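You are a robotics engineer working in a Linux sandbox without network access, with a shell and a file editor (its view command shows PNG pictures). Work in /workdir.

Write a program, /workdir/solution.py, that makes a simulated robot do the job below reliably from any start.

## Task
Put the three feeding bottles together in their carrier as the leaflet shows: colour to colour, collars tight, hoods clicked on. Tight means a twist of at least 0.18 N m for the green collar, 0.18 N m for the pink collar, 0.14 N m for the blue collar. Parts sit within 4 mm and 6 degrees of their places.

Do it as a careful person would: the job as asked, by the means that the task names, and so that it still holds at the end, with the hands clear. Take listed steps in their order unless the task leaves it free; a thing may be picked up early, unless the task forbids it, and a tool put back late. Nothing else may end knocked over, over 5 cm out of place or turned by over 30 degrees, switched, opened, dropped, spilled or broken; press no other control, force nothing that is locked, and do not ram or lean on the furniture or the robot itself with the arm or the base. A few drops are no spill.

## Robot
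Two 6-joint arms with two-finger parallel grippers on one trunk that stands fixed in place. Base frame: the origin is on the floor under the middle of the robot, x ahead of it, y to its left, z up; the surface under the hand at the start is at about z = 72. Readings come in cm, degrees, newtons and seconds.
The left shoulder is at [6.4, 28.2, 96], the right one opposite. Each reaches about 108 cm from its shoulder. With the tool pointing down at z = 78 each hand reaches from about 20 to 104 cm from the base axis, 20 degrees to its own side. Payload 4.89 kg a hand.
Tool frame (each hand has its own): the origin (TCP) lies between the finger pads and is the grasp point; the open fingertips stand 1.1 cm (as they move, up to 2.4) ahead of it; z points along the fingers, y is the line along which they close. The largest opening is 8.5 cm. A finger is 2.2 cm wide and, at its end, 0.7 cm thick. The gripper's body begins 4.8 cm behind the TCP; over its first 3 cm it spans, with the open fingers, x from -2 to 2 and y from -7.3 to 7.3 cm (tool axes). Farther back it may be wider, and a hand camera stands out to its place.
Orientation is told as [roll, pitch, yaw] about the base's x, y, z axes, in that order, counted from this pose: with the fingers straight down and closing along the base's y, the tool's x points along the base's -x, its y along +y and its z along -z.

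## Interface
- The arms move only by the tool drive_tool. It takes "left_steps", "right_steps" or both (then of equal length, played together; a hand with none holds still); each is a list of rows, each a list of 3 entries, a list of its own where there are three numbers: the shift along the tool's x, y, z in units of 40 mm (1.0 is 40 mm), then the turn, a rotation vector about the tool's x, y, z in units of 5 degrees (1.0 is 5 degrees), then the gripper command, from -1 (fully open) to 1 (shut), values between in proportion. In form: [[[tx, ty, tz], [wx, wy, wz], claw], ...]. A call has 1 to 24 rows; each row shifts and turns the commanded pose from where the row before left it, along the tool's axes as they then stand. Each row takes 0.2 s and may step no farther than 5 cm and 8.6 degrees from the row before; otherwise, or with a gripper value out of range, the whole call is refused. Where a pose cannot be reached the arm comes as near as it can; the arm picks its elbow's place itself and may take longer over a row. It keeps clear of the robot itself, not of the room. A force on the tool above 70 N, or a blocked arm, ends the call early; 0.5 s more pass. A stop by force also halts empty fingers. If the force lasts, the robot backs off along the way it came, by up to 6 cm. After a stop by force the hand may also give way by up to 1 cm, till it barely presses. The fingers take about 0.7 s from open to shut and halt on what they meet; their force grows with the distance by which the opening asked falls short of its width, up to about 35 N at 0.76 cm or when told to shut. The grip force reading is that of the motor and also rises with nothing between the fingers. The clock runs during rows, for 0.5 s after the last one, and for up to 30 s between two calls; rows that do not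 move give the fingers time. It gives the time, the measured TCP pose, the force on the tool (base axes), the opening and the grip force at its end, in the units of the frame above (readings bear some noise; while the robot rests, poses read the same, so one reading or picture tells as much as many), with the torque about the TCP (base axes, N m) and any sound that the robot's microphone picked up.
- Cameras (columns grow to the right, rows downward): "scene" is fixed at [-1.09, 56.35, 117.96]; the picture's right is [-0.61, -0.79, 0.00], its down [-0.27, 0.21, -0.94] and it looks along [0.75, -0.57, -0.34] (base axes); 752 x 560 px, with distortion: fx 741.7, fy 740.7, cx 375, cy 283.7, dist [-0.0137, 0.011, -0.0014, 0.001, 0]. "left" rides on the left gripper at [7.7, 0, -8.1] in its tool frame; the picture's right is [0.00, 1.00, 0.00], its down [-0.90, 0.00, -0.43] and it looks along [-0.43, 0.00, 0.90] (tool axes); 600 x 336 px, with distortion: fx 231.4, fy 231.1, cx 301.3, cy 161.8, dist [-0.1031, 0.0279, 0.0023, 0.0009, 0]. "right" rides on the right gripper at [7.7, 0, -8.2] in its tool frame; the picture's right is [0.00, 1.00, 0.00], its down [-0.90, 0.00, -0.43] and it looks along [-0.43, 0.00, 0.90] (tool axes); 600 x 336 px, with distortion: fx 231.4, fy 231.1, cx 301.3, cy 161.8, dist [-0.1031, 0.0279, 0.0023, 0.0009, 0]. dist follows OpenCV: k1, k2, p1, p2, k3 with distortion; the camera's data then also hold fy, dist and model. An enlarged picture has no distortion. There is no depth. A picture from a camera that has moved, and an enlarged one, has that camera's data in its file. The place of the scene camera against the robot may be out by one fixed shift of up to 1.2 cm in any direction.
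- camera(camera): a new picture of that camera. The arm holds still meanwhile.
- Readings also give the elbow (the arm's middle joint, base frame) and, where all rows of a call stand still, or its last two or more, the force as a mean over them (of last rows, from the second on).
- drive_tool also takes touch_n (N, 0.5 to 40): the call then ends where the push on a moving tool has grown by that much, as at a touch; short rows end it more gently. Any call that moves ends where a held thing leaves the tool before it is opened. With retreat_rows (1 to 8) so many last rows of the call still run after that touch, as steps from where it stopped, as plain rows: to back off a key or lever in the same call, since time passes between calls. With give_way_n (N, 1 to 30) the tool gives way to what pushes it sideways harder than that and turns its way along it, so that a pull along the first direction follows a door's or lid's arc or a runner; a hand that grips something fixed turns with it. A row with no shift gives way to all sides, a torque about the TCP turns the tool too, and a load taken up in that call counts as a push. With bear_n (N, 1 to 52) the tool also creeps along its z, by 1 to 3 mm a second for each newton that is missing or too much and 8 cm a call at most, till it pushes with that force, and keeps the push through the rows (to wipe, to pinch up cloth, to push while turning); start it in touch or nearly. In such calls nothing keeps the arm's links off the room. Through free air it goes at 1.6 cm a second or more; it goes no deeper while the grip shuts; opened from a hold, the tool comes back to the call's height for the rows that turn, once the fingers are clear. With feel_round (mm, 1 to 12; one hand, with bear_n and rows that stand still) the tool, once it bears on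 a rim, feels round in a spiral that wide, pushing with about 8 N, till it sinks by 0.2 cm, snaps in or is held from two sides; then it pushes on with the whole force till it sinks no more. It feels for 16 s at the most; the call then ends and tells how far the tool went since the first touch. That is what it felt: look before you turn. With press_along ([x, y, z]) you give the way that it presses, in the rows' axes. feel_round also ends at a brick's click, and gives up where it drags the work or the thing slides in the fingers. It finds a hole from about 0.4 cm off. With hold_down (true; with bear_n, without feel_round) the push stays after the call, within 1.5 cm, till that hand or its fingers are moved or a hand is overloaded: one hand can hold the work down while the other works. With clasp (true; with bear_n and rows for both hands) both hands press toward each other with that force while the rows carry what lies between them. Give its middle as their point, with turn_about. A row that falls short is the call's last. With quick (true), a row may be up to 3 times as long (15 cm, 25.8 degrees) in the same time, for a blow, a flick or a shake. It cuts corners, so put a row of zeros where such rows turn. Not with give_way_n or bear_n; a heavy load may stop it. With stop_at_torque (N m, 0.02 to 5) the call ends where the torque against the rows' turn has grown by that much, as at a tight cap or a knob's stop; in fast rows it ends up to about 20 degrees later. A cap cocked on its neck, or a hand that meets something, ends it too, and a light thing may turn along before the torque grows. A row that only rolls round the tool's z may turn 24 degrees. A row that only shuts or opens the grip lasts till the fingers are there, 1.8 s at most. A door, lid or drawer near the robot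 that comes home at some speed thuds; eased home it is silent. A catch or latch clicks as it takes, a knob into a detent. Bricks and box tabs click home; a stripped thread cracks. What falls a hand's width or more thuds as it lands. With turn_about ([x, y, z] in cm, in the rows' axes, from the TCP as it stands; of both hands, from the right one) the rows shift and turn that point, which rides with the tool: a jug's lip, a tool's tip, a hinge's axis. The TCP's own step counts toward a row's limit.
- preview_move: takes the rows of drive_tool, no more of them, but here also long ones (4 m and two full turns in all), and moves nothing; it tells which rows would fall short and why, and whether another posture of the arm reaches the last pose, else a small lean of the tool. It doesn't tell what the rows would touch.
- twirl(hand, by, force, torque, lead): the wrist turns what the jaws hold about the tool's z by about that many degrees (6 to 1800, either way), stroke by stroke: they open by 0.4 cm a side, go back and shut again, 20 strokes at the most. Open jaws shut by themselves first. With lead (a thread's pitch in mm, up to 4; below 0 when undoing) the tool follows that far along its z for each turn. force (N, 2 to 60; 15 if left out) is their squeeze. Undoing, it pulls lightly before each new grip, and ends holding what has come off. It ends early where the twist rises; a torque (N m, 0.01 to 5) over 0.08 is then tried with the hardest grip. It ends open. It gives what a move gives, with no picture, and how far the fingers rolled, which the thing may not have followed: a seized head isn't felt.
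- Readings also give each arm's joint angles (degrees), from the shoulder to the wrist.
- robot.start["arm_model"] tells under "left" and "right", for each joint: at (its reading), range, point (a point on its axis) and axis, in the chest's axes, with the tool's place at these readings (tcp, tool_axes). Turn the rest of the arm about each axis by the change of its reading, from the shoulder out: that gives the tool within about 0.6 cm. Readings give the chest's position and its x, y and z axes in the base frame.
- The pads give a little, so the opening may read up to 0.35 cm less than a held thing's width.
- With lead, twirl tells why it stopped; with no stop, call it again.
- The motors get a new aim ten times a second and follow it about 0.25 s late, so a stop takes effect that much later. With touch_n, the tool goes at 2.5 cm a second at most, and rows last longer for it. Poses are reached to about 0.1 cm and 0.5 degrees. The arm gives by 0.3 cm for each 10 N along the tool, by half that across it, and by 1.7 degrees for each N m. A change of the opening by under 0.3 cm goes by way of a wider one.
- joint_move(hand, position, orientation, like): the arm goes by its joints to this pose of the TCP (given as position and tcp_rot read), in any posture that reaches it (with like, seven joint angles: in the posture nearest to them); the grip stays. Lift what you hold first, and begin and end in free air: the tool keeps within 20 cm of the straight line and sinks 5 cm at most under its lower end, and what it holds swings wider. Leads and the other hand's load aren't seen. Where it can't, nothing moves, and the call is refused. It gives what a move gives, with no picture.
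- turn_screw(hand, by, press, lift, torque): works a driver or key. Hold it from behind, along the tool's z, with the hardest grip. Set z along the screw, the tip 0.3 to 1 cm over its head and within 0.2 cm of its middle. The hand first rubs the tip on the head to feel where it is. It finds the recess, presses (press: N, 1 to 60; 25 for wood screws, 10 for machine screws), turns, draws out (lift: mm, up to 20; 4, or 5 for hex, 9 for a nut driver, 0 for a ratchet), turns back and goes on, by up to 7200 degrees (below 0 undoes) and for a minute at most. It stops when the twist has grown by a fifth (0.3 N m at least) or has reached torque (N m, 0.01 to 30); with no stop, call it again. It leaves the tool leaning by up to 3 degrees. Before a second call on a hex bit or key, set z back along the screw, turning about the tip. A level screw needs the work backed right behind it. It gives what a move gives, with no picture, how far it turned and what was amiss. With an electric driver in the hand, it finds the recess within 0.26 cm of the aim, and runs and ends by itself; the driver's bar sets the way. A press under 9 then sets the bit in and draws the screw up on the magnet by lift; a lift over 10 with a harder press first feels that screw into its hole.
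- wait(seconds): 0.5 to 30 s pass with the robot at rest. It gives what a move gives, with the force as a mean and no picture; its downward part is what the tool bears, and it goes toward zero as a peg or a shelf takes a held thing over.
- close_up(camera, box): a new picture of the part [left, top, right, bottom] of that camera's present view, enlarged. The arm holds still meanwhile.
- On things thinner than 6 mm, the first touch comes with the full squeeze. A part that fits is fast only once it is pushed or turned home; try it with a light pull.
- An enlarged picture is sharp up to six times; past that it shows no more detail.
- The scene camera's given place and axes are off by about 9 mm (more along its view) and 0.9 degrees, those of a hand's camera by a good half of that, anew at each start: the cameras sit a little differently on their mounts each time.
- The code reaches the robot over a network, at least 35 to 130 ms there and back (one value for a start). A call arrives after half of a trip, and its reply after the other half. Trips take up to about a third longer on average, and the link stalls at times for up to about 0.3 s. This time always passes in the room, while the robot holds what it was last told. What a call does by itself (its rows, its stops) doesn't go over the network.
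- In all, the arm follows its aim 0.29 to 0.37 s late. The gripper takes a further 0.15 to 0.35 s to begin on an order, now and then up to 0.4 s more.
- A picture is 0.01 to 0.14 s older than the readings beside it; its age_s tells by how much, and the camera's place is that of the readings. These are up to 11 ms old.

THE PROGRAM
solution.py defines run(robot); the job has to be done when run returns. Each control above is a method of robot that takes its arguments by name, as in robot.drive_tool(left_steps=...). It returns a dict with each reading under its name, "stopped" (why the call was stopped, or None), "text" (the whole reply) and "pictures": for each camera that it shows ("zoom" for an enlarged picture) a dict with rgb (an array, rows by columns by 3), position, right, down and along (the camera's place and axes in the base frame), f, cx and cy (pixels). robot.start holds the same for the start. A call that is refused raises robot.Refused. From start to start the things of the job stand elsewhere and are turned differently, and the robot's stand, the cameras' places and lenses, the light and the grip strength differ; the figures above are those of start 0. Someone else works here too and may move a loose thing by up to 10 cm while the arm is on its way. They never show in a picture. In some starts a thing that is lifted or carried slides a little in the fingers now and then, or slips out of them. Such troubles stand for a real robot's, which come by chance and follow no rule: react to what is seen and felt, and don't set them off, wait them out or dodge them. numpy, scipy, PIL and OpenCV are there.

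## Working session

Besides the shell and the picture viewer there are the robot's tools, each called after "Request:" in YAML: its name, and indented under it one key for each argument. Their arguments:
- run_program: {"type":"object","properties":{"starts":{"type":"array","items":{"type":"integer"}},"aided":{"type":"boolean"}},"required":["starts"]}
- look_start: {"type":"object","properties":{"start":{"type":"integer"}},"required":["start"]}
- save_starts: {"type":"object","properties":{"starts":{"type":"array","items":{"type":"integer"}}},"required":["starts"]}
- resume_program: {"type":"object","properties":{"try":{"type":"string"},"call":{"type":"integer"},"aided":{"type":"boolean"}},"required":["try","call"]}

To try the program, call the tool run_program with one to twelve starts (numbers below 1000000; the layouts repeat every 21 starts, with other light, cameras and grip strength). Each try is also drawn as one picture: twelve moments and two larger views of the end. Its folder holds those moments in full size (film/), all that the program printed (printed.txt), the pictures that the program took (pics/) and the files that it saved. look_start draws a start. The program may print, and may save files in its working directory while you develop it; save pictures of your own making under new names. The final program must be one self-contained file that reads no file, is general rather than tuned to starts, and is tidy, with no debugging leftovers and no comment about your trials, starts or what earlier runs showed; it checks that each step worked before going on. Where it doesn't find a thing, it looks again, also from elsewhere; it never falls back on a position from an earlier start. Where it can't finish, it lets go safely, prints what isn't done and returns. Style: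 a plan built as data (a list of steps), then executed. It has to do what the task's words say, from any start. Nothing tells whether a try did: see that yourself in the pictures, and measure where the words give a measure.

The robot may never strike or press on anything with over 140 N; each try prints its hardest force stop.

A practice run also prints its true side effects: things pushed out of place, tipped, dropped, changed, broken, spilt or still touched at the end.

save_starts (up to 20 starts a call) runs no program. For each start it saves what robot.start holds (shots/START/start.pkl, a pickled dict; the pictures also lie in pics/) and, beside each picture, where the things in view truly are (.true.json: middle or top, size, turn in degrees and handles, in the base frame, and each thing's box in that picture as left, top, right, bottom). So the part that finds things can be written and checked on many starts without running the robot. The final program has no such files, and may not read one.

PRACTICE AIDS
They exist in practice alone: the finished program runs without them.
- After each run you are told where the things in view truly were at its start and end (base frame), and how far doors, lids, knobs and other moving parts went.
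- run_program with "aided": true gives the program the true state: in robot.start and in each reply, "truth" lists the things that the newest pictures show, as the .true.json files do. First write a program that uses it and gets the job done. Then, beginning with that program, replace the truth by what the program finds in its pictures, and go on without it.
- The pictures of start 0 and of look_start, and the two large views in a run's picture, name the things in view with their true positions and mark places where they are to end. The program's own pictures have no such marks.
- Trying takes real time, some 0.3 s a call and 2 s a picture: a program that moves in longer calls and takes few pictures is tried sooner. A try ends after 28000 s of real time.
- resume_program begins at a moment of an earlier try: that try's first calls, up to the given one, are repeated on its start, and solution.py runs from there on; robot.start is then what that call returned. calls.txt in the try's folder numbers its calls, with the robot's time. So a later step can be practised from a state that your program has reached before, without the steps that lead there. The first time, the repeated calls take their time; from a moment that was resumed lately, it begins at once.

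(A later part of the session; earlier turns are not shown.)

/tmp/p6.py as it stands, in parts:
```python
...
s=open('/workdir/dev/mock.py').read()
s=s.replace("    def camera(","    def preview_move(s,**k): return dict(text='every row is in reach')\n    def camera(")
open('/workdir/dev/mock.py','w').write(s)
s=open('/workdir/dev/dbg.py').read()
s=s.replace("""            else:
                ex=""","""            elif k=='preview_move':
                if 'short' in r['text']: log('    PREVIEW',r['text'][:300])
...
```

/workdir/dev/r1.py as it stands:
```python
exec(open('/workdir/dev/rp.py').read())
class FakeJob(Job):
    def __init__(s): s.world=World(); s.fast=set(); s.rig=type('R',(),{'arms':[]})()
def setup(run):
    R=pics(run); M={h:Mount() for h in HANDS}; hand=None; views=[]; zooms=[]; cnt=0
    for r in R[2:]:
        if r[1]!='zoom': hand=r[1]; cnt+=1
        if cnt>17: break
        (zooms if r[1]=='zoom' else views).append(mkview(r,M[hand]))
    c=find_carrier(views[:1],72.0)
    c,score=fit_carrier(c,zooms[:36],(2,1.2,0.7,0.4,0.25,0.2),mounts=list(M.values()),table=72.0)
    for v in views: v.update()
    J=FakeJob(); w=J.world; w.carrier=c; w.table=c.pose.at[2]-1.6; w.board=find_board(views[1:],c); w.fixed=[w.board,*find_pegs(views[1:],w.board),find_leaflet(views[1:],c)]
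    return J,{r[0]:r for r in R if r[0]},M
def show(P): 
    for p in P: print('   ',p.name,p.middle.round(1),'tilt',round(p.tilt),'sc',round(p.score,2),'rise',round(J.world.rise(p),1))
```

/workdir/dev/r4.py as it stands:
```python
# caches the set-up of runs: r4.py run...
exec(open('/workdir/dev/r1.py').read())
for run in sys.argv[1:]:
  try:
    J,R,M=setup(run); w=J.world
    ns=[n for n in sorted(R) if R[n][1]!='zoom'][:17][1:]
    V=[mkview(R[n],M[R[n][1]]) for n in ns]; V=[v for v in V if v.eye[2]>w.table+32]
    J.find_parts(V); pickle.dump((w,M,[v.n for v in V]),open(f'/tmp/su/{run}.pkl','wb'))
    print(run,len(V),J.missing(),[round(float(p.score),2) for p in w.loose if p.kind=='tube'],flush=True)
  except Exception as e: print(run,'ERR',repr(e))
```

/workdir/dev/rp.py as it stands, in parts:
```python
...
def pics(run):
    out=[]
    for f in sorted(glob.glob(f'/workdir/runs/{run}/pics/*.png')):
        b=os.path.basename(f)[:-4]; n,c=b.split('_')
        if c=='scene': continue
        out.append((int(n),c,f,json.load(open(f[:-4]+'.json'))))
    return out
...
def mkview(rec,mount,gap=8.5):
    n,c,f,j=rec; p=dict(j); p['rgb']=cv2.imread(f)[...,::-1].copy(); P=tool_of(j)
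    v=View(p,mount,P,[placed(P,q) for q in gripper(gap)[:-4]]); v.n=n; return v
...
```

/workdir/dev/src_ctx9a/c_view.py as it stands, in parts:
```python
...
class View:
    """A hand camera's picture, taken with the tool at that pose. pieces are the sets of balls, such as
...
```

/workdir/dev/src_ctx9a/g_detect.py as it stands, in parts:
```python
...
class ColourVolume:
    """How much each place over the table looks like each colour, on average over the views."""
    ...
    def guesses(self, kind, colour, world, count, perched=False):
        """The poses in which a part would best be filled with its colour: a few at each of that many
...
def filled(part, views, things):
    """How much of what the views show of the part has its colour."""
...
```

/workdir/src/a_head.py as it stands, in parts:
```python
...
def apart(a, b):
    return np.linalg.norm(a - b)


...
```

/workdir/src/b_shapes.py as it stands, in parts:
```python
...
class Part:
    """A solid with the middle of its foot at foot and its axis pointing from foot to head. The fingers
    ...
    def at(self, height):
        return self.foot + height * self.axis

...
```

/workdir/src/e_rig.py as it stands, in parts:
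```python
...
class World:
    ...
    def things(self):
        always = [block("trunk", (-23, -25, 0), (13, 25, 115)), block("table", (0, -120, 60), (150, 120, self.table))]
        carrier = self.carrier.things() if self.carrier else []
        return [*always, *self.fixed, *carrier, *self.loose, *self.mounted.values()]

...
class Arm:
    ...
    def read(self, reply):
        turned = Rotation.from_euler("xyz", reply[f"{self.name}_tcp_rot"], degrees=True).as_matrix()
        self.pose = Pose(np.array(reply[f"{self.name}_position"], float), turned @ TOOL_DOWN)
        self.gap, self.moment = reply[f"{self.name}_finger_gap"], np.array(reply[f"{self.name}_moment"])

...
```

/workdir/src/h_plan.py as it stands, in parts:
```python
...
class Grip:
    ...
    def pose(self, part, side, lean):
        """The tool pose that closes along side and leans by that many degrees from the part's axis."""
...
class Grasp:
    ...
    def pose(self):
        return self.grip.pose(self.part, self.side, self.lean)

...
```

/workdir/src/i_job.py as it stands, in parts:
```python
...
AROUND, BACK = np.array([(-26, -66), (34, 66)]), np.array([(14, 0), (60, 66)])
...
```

```bash
cd /workdir && cat > dev/r5.py <<'E'
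exec(open('/workdir/dev/r1.py').read())
_c=View.coloured; MODE=[None]
def coloured(s,colour):
    m,t=_c(s,colour)
    if colour=='white' and MODE[0]:
        size,lo,hi=MODE[0]; blue=cv2.GaussianBlur(s.levels[0][...,2],None,.6); k=int(size*s.f[0]/max(s.eye[2]-78,10))
        m=m*np.clip((cv2.morphologyEx(blue,cv2.MORPH_TOPHAT,np.ones((k,k)))-lo)/(hi-lo),0,1)
    return m,t
View.coloured=coloured
def load(run):
    w,M,ns=pickle.load(open(f'/tmp/su/{run}.pkl','rb')); R={r[0]:r for r in pics(run)}
    return w,M,R,[mkview(R[n],M[R[n][1]]) for n in ns]
if __name__=='__main__' and len(sys.argv)>1:
  for run in sys.argv[1:]:
    w,M,R,V=load(run); lay=int(run.split('start')[1])%21
    T=[Part(*a) for a in pickle.load(open(f'/workdir/dev/worlds/{lay}.pkl','rb'))['parts'] if a[0]=='tube'] if lay<20 else [p for p in w.loose if p.kind=='tube']
    w.loose=[p for p in w.loose if p.kind!='tube']; c=w.board.pose.at[:2]+AROUND; out=[]
    for MODE[0] in(None,(5,.08,.22),(4,.15,.3)):
        vol=ColourVolume(V,[*c.min(0),w.table+.25],[*c.max(0),84],{'white'},w.things()); G=vol.guesses('tube','white',w,9)
        best=[max([g.score for g in G if apart(g.middle,t.middle)<3] or [0]) for t in T]; false=max([g.score for g in G if min(apart(g.middle,t.middle) for t in T)>6] or [0])
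        out.append(f'true {min(best):.2f} false {false:.2f} fill {min(filled(t,V,w.things()) for t in T):.2f}')
    print(run,' | '.join(out),flush=True)
E
export OMP_NUM_THREADS=1; time (grep "027\|034\|035" /tmp/runs.txt | xargs -P2 -n6 python dev/r5.py 2>&1)
```

```text
026_start1027 true 0.61 false 0.44 fill 0.79 | true 0.59 false 0.34 fill 0.77 | true 0.56 false 0.00 fill 0.70
027_start1018 true 0.65 false 0.43 fill 0.85 | true 0.63 false 0.39 fill 0.83 | true 0.61 false 0.00 fill 0.79
027_start1008 true 0.69 false 0.32 fill 0.63 | true 0.68 false 0.00 fill 0.63 | true 0.57 false 0.00 fill 0.61
027_start1020 true 0.73 false 0.61 fill 0.76 | true 0.61 false 0.43 fill 0.65 | true 0.54 false 0.31 fill 0.60
027_start1009 true 0.53 false 0.52 fill 0.77 | true 0.50 false 0.32 fill 0.76 | true 0.45 false 0.30 fill 0.71
027_start1024 true 0.72 false 0.48 fill 0.86 | true 0.68 false 0.44 fill 0.79 | true 0.55 false 0.37 fill 0.69
027_start1012 true 0.66 false 0.44 fill 0.81 | true 0.65 false 0.00 fill 0.78 | true 0.61 false 0.00 fill 0.72
034_start3007 true 0.66 false 0.49 fill 0.76 | true 0.63 false 0.37 fill 0.68 | true 0.60 false 0.32 fill 0.62
027_start1013 true 0.58 false 0.80 fill 0.79 | true 0.56 false 0.64 fill 0.77 | true 0.52 false 0.38 fill 0.72
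034_start3009 true 0.77 false 0.53 fill 0.78 | true 0.74 false 0.53 fill 0.71 | true 0.71 false 0.51 fill 0.66
027_start1014 true 0.88 false 0.60 fill 0.87 | true 0.84 false 0.59 fill 0.84 | true 0.82 false 0.41 fill 0.79
034_start3013 true 0.63 false 0.40 fill 0.77 | true 0.62 false 0.00 fill 0.75 | true 0.56 false 0.00 fill 0.68
034_start3015 true 0.78 false 0.47 fill 0.84 | true 0.69 false 0.41 fill 0.75 | true 0.60 false 0.35 fill 0.69
035_start4012 true 0.53 false 0.61 fill 0.77 | true 0.50 false 0.36 fill 0.76 | true 0.44 false 0.33 fill 0.69
034_start3017 true 0.63 false 0.36 fill 0.78 | true 0.61 false 0.34 fill 0.75 | true 0.52 false 0.00 fill 0.70
035_start4013 true 0.69 false 0.37 fill 0.82 | true 0.66 false 0.30 fill 0.72 | true 0.56 false 0.00 fill 0.67
034_start3019 true 0.71 false 0.44 fill 0.82 | true 0.68 false 0.39 fill 0.76 | true 0.62 false 0.36 fill 0.70
035_start4014 true 0.84 false 0.57 fill 0.79 | true 0.81 false 0.47 fill 0.71 | true 0.75 false 0.40 fill 0.61
034_start3021 true 0.52 false 0.38 fill 0.79 | true 0.47 false 0.00 fill 0.75 | true 0.43 false 0.00 fill 0.66
035_start4015 true 0.00 false 0.70 fill 0.59 | true 0.45 false 0.54 fill 0.57 | true 0.43 false 0.00 fill 0.55
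034_start3023 true 0.63 false 0.34 fill 0.73 | true 0.60 false 0.00 fill 0.71 | true 0.58 false 0.00 fill 0.68
035_start4016 true 0.57 false 0.46 fill 0.85 | true 0.56 false 0.36 fill 0.83 | true 0.54 false 0.36 fill 0.79
035_start4011 true 0.68 false 0.44 fill 0.70 | true 0.67 false 0.35 fill 0.68 | true 0.62 false 0.31 fill 0.66
035_start4017 true 0.83 false 0.51 fill 0.80 | true 0.79 false 0.51 fill 0.71 | true 0.76 false 0.51 fill 0.66
035_start4018 true 0.62 false 0.42 fill 0.77 | true 0.56 false 0.34 fill 0.71 | true 0.51 false 0.33 fill 0.65
real	0m44.825s
user	1m20.390s
sys	0m1.088s
```

```bash
cd /workdir; ls; ls src dev | head -150; wc -l src/*
```

```text
dev
pics
runs
shots
solution.py
src
start0
dev:
c1.py
c10.py
c11.py
c12.py
c13.py
c14.py
c15.py
c16.py
c17.py
c2.py
c3.py
c4.py
c5.py
c6.py
c7.py
c8.py
c9.py
d1.py
d2.py
dbg.py
drop.py
e1.py
e10.py
e2.py
e3.py
e4.py
e5.py
e6.py
e7.py
e8.py
e9.py
ed.py
far.py
final_ctx6.py
final_ctx7.py
final_ctx9a.py
flip.py
fv.py
gen.py
h1.py
h2.py
h3.py
h4.py
h5.py
lay.py
lay.txt
lg.sh
lib0.py
lr.py
ls.sh
m_a0.png
m_a1.png
m_b0.png
m_b1.png
m_c0.png
m_c1.png
m_c2.png
mk.sh
mkworld.py
mkworld2.py
mock.py
mont.py
mount0.pkl
mounts.pkl
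mt.py
o.png
o_1.png
o_5.png
o_6.png
o_7.png
o_8.png
o_9.png
p1.py
r1.py
r2.py
r3.py
r4.py
r5.py
rect.py
rect2.py
res.py
rp.py
sim.py
sl.py
src_ctx6a
src_ctx6b
src_ctx6c
src_ctx7a
src_ctx7b
src_ctx8
src_ctx9a
st.py
stress.sh
t1.py
t2.py
t3.py
t4.py
t5.py
vis.py
worlds

src:
a_head.py
b_shapes.py
c_view.py
d_body.py
e_rig.py
f_find.py
g_detect.py
h_plan.py
i_job.py
j_run.py
   112 src/a_head.py
   244 src/b_shapes.py
   202 src/c_view.py
   134 src/d_body.py
   263 src/e_rig.py
   107 src/f_find.py
   143 src/g_detect.py
   276 src/h_plan.py
   503 src/i_job.py
    55 src/j_run.py
  2039 total
```

```bash
cd /workdir; cat src/a_head.py src/b_shapes.py
```

```text
"""Puts three feeding bottles together in their carrier: bottles, vent tubes, teats, collars, hoods.

Lengths are in cm, in the robot's base frame. Every part is a solid of revolution; it is found by
fitting its outline to the pictures of the hand cameras, which are first calibrated on the carrier.
"""
from collections import Counter
from copy import copy
from dataclasses import dataclass, field, replace
from functools import cache
from itertools import permutations, product

import cv2
import numpy as np
from scipy import ndimage
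from scipy.sparse.csgraph import dijkstra
from scipy.spatial.distance import cdist
from scipy.spatial.transform import Rotation

UP = np.array([0.0, 0.0, 1.0])
HANDS = ("left", "right")
COLOURS = ("green", "pink", "blue")


def unit(v):
    v = np.asarray(v, float)
    return v / np.maximum(np.linalg.norm(v, axis=-1, keepdims=True), 1e-9)


def turn(axis, degrees):
    return Rotation.from_rotvec(unit(axis) * np.radians(degrees)).as_matrix()


def angle_between(a, b):
    return np.degrees(np.arccos(np.clip(unit(a) @ unit(b), -1, 1)))


def turn_onto(a, b):
    """The shortest turn that takes direction a to direction b."""
    axis = np.cross(a, b)
    return turn(axis if np.linalg.norm(axis) > 1e-9 else across(a)[0], angle_between(a, b))


def across(axis):
    """Two unit vectors square to the axis and to each other."""
    first = unit(np.cross(axis, np.eye(3)[np.argmin(np.abs(axis))]))
    return first, np.cross(axis, first)


def heading(degrees):
    return np.array([np.cos(np.radians(degrees)), np.sin(np.radians(degrees)), 0.0])


def bearing(v):
    return np.degrees(np.arctan2(v[1], v[0]))


def apart(a, b):
    return np.linalg.norm(a - b)


class Trouble(Exception):
    """Something did not go as planned. weight is how many of a step's tries that uses up."""
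    weight = 1


class Changed(Trouble):
    """The things are not where they were last seen."""


class Lost(Changed):
    """A part is nowhere to be seen."""
    weight = 4


class Blocked(Trouble):
    """There is no room to work at the point."""

    def __init__(self, message, point):
        super().__init__(message)
        self.point = point


@dataclass(eq=False)
class Pose:
    """A frame: its origin and, as columns, its axes."""
    at: np.ndarray
    axes: np.ndarray

    def place(self, local):
        return self.at + np.asarray(local) @ self.axes.T

    def local(self, points):
        return (points - self.at) @ self.axes

    def shifted(self, shift):
        return Pose(self.at + shift, self.axes)

    def backed(self, distance):
        return self.shifted(-distance * self.axes[:, 2])

    def turned(self, rotation, about):
        return Pose(about + rotation @ (self.at - about), rotation @ self.axes)

    def carried(self, part):
        """Where a part is that is given in this frame."""
        return part.moved(self.axes, self.at)

    def relative(self, part):
        """The part as given in this frame."""
        return part.moved(self.axes.T, -self.at @ self.axes)


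# ---------------------------------------------------------------- shapes

class Solid:
    """A solid of revolution, given by its half section (radius, height), drawn anticlockwise."""
    CELL, MARGIN = 0.025, 1.5

    def __init__(self, section, creases=()):
        self.section = np.array(section, float)
        self.creases = creases
        self.radius, self.height = self.section.max(axis=0)
        self.sides = np.roll(self.section, -1, axis=0) - self.section
        self.normals = unit(self.sides[:, ::-1] * [1, -1])
        size = np.ceil([(self.height + 2 * self.MARGIN) / self.CELL, (self.radius + self.MARGIN) / self.CELL])
        inside = np.zeros(size.astype(int), np.uint8)
        corners = np.round((self.section + [0, self.MARGIN]) / self.CELL * 16).astype(np.int32)
        cv2.fillPoly(inside, [corners], 1, shift=4)
        self.field = self.CELL * (ndimage.distance_transform_edt(1 - inside) - ndimage.distance_transform_edt(inside))
        self.outlines = {}

    def distance(self, r, z):
        """Signed distance from the surface."""
        rows, columns = self.field.shape
        i, j = (z + self.MARGIN) / self.CELL + 0.5, r / self.CELL + 0.5
        i_in, j_in = np.clip(i, 0, rows - 1), np.minimum(j, columns - 1)
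        return self.field[i_in.astype(int), j_in.astype(int)] + self.CELL * np.hypot(i - i_in, j - j_in)

    def outline(self, eye_r, eye_z):
        """The edges seen from (eye_r, 0, eye_z): points, tangents, surface normals, and whether
        each lies against the background."""
        step = 0.01 * np.hypot(eye_r, eye_z)
        key = (round(np.degrees(np.arctan2(eye_r, eye_z))), round(np.log(step) * 30))
        if key not in self.outlines:
            self.outlines[key] = self._trace(np.array([eye_r, 0.0, eye_z]))
        return self.outlines[key]

    def _trace(self, eye, spacing=0.3):
        def lift(rz, t):
            return np.stack(np.broadcast_arrays(rz[..., 0] * np.cos(t), rz[..., 0] * np.sin(t), rz[..., 1]), -1)

        found = []
        for i, (corner, side, normal) in enumerate(zip(self.section, self.sides, self.normals)):
            before = self.normals[i - 1]
            if corner[0] > 0:
                t = np.linspace(0, 2 * np.pi, int(2 * np.pi * corner[0] / spacing) + 4, endpoint=False)
                points = lift(corner, t)
                faces = [np.sum(lift(n, t) * (eye - points), -1) > 0 for n in (before, normal)]
                convex = before[0] * normal[1] - before[1] * normal[0] > 0
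                keep = (faces[0] ^ faces[1]) & convex | faces[0] & faces[1] & (i in self.creases)
                tangents = np.stack([-np.sin(t), np.cos(t), 0 * t], -1)
                found.append((points[keep], tangents[keep], lift(unit(before + normal), t)[keep]))
            if normal[0] > 0.05 and eye[0] > 1e-3:
                count = max(1, round(np.linalg.norm(side) / spacing))
                rz = corner + side * (np.arange(count)[:, None] + 0.5) / count
                cosine = (rz[:, 0] - normal[1] * (eye[2] - rz[:, 1]) / normal[0]) / eye[0]
                rz, t = rz[np.abs(cosine) < 1], np.arccos(cosine[np.abs(cosine) < 1])
                found += [(lift(rz, s), lift(unit(side), s), lift(normal, s)) for s in (t, -t)]
        points, tangents, normals = (np.concatenate(column) for column in zip(*found))
        rays = unit(eye - points)
        normals = unit(np.cross(rays, tangents) * np.sum(np.cross(rays, tangents) * normals, -1, keepdims=True))
        steps = np.arange(0.15, np.hypot(self.height, 2 * self.radius), 0.1)[:, None, None]

        def meets(path):
            return (self.distance(np.hypot(path[..., 0], path[..., 1]), path[..., 2]) < 0).any(axis=0)

        outside = points + 0.06 * normals
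        seen = ~meets(outside + steps * rays)
        free = ~meets(outside - (steps - 0.15) * rays)
        return points[seen], tangents[seen], normals[seen], free[seen]


SOLIDS = {
    "bottle": Solid([(0, 0), (2.4, 0), (2.6, 0.2), (2.6, 8.6), (2.3, 9.2), (1.8, 9.7), (1.82, 11.2), (1.47, 11.2),
                     (1.47, 3.3), (0, 3.3)], creases=(6, 7)),
    "tube": Solid([(0, 0), (0.34, 0), (0.34, 6.8), (1.02, 6.8), (1.3, 7.2), (1.3, 7.5), (1.8, 7.5), (1.8, 7.8),
                   (0.85, 7.8), (0.85, 8.55), (0.7, 8.7), (0, 8.7)], creases=(6, 7, 8, 10)),
    "teat": Solid([(0, 1.2), (0.85, 1.2), (0.85, 0), (1.8, 0), (1.8, 0.3), (1.26, 0.3), (1.26, 1.27), (1.08, 1.92),
                   (0.66, 2.35), (0.5, 2.9), (0.58, 3.5), (0.45, 4.0), (0, 4.0)], creases=(2, 4)),
    "collar": Solid([(1.95, 0), (2.52, 0), (2.52, 1.2), (2.2, 1.2), (2.2, 1.85), (2.08, 2.0), (1.35, 2.0), (1.35, 1.6),
                     (1.9, 1.6)], creases=(0, 6)),
    "hood": Solid([(2.28, 0), (2.54, 0), (2.52, 1.0), (2.3, 3.7), (1.85, 4.75), (1.5, 5.0), (0, 5.0), (0, 4.7),
                   (1.7, 4.6), (2.1, 3.6)]),
    "cup": Solid([(0, 0), (3.13, 0), (3.13, 3.2), (2.88, 3.2), (2.68, 3.0), (2.68, 0.05), (0, 0.05)], creases=(2, 4)),
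    "peg": Solid([(0, 0), (1.7, 0), (1.7, 0.4), (1.1, 0.4), (1.1, 4.5), (0.42, 4.5), (0.42, 0.1), (0, 0.1)], creases=(4, 5)),
}

# Weights on log red, green and blue that make a thing of each colour stand out from its surroundings.
TINTS = {"green": (-0.8, 1.3, -0.5), "pink": (0.7, -1.4, 0.7), "blue": (-0.9, 0.0, 0.9), "amber": (0.8, 0.0, -0.8),
         "slate": (-0.9, 0.0, 0.8), "paper": (-0.7, 0.0, 1.0)}


@dataclass(eq=False)
class Part:
    """A solid with the middle of its foot at foot and its axis pointing from foot to head. The fingers
    may press it narrower along pinch, by the square of that vector's length."""
    kind: str
    colour: str
    foot: np.ndarray
    axis: np.ndarray = field(default_factory=UP.copy)
    score: float = 0.0
    pinch: np.ndarray = field(default_factory=lambda: np.zeros(3))

    @property
    def solid(self):
        return SOLIDS[self.kind]

    @property
    def middle(self):
        return self.at(self.solid.height / 2)

    @property
    def size(self):
        return np.hypot(self.solid.radius, self.solid.height / 2)

    @property
    def tilt(self):
        return angle_between(self.axis, UP)

    @property
    def name(self):
        return f"{self.colour} {self.kind}"

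    def at(self, height):
        return self.foot + height * self.axis

    def moved(self, rotation=np.eye(3), shift=0.0):
        return replace(self, foot=rotation @ self.foot + shift, axis=rotation @ self.axis)

    def distance(self, points):
        offset = points - self.foot
        z = offset @ self.axis
        return self.solid.distance(np.sqrt(np.maximum(np.einsum("...i,...i", offset, offset) - z * z, 0)), z)

    def outline(self, eye):
        """Edge points seen from eye, their outward normals, and whether each lies against the background."""
        z = (eye - self.foot) @ self.axis
        side = eye - self.at(z)
        r = np.linalg.norm(side)
        towards = side / r if r > 1e-6 else across(self.axis)[0]
        frame = np.array([towards, np.cross(self.axis, towards), self.axis])
        points, _, normals, free = self.solid.outline(r, z)
        return self.foot + points @ frame @ (np.eye(3) - np.outer(self.pinch, self.pinch)), normals @ frame, free

    def hides(self, points, eye):
        """Which of the points this part hides from eye."""
        rays = unit(eye - points)
        along = np.sum((self.middle - points) * rays, -1)
        size = self.size
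        near = (np.linalg.norm(points + along[:, None] * rays - self.middle, axis=-1) < size) & (along > -size)
        hidden = np.zeros(len(points), bool)
        if near.any():
            steps = np.maximum(along[near] + np.arange(-size, size, 0.2)[:, None], 0.3)
            hidden[near] = (self.distance(points[near] + steps[..., None] * rays[near]) < 0.05).any(axis=0)
        return hidden

    def surface(self, spacing=0.6):
        """Points spread over the outside."""
        first, second = across(self.axis)
        rings = []
        for corner, side in zip(self.solid.section, self.solid.sides):
            for r, z in corner + side * np.arange(0, 1, spacing / np.linalg.norm(side))[:, None]:
                t = np.linspace(0, 2 * np.pi, int(2 * np.pi * r / spacing) + 1, endpoint=False)[:, None]
                rings.append(self.at(z) + r * (np.cos(t) * first + np.sin(t) * second))
        return np.concatenate(rings)


@dataclass
class Dot:
    """One of the oval colour marks on the carrier."""
    colour: str
    foot: np.ndarray
    frame: np.ndarray
    kind = "dot"
    HALF_AXES = np.array([0.93, 1.5, 0.0])

    def outline(self, eye):
        circle = np.array([heading(degrees) for degrees in range(0, 360, 8)])
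        points = self.foot + circle * self.HALF_AXES @ self.frame.T
        outward = circle * self.HALF_AXES[[1, 0, 2]] @ self.frame.T
        normals = np.cross(np.cross(UP, outward), eye - points)
        return points, unit(normals), np.ones(len(points), bool)


@dataclass(eq=False)
class Slab:
    """A box that lies below its face; the face's middle and normal are the origin and z of pose."""
    kind: str
    colour: str
    pose: Pose
    extent: np.ndarray

    @property
    def middle(self):
        return self.pose.place([0, 0, -self.extent[2] / 2])

    @property
    def size(self):
        return np.linalg.norm(self.extent) / 2

    def distance(self, points):
        excess = np.abs((points - self.middle) @ self.pose.axes) - self.extent / 2
        return np.linalg.norm(np.maximum(excess, 0), axis=-1) + np.minimum(excess.max(axis=-1), 0)

    def surface(self):
        """Points spread over the face and the back."""
        shares = np.linspace(-0.5, 0.5, 25)
        return self.pose.place(np.array(list(product(shares, shares, (0, -1)))) * self.extent)

    def outline(self, eye, spacing=1.0):
        points, tangents = [], []
        for out, sign in product((0, 1), (1, -1)):
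            outward, along = sign * np.eye(3)[out], np.eye(3)[1 - out]
            flank_seen = self.pose.local(eye) @ outward > self.extent[out] / 2
            for t in np.arange(2 - self.extent[1 - out] / 2, self.extent[1 - out] / 2 - 2, spacing):
                points.append((outward / 2 - UP * flank_seen) * self.extent + t * along)
                tangents.append(np.cross(UP, outward))
        points = self.pose.place(points)
        normals = np.cross(np.array(tangents) @ self.pose.axes.T, eye - points)
        return points, unit(normals), np.ones(len(points), bool)


def block(kind, low, high):
    """A box along the base's axes."""
    low, high = np.array(low, float), np.array(high, float)
    return Slab(kind, "grey", Pose(np.r_[(low + high)[:2] / 2, high[2]], np.eye(3)), high - low)


@dataclass(eq=False)
class Carrier:
    """The origin of pose is on the floor of the middle cup and its x points away from the colour marks.
    colours run against its y."""
    pose: Pose
    colours: tuple
    PITCH, MARKS, RISE = 8.2, 4.5, 1.6

    def __post_init__(self):
        places = {colour: self.PITCH * (1 - i) for i, colour in enumerate(self.colours)}
        self.cups = {colour: Part("cup", "grey", self.pose.place([0, y, 0])) for colour, y in places.items()}
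        self.dots = [Dot(colour, self.pose.place([-self.MARKS, y, 0.04]), self.pose.axes) for colour, y in places.items()]
        self.plate = Slab("plate", "white", Pose(self.pose.place([-0.6, 0, 0]), self.pose.axes), np.array([10.3, 27, 0.6]))

    def things(self):
        return [self.plate, *self.cups.values()]
```

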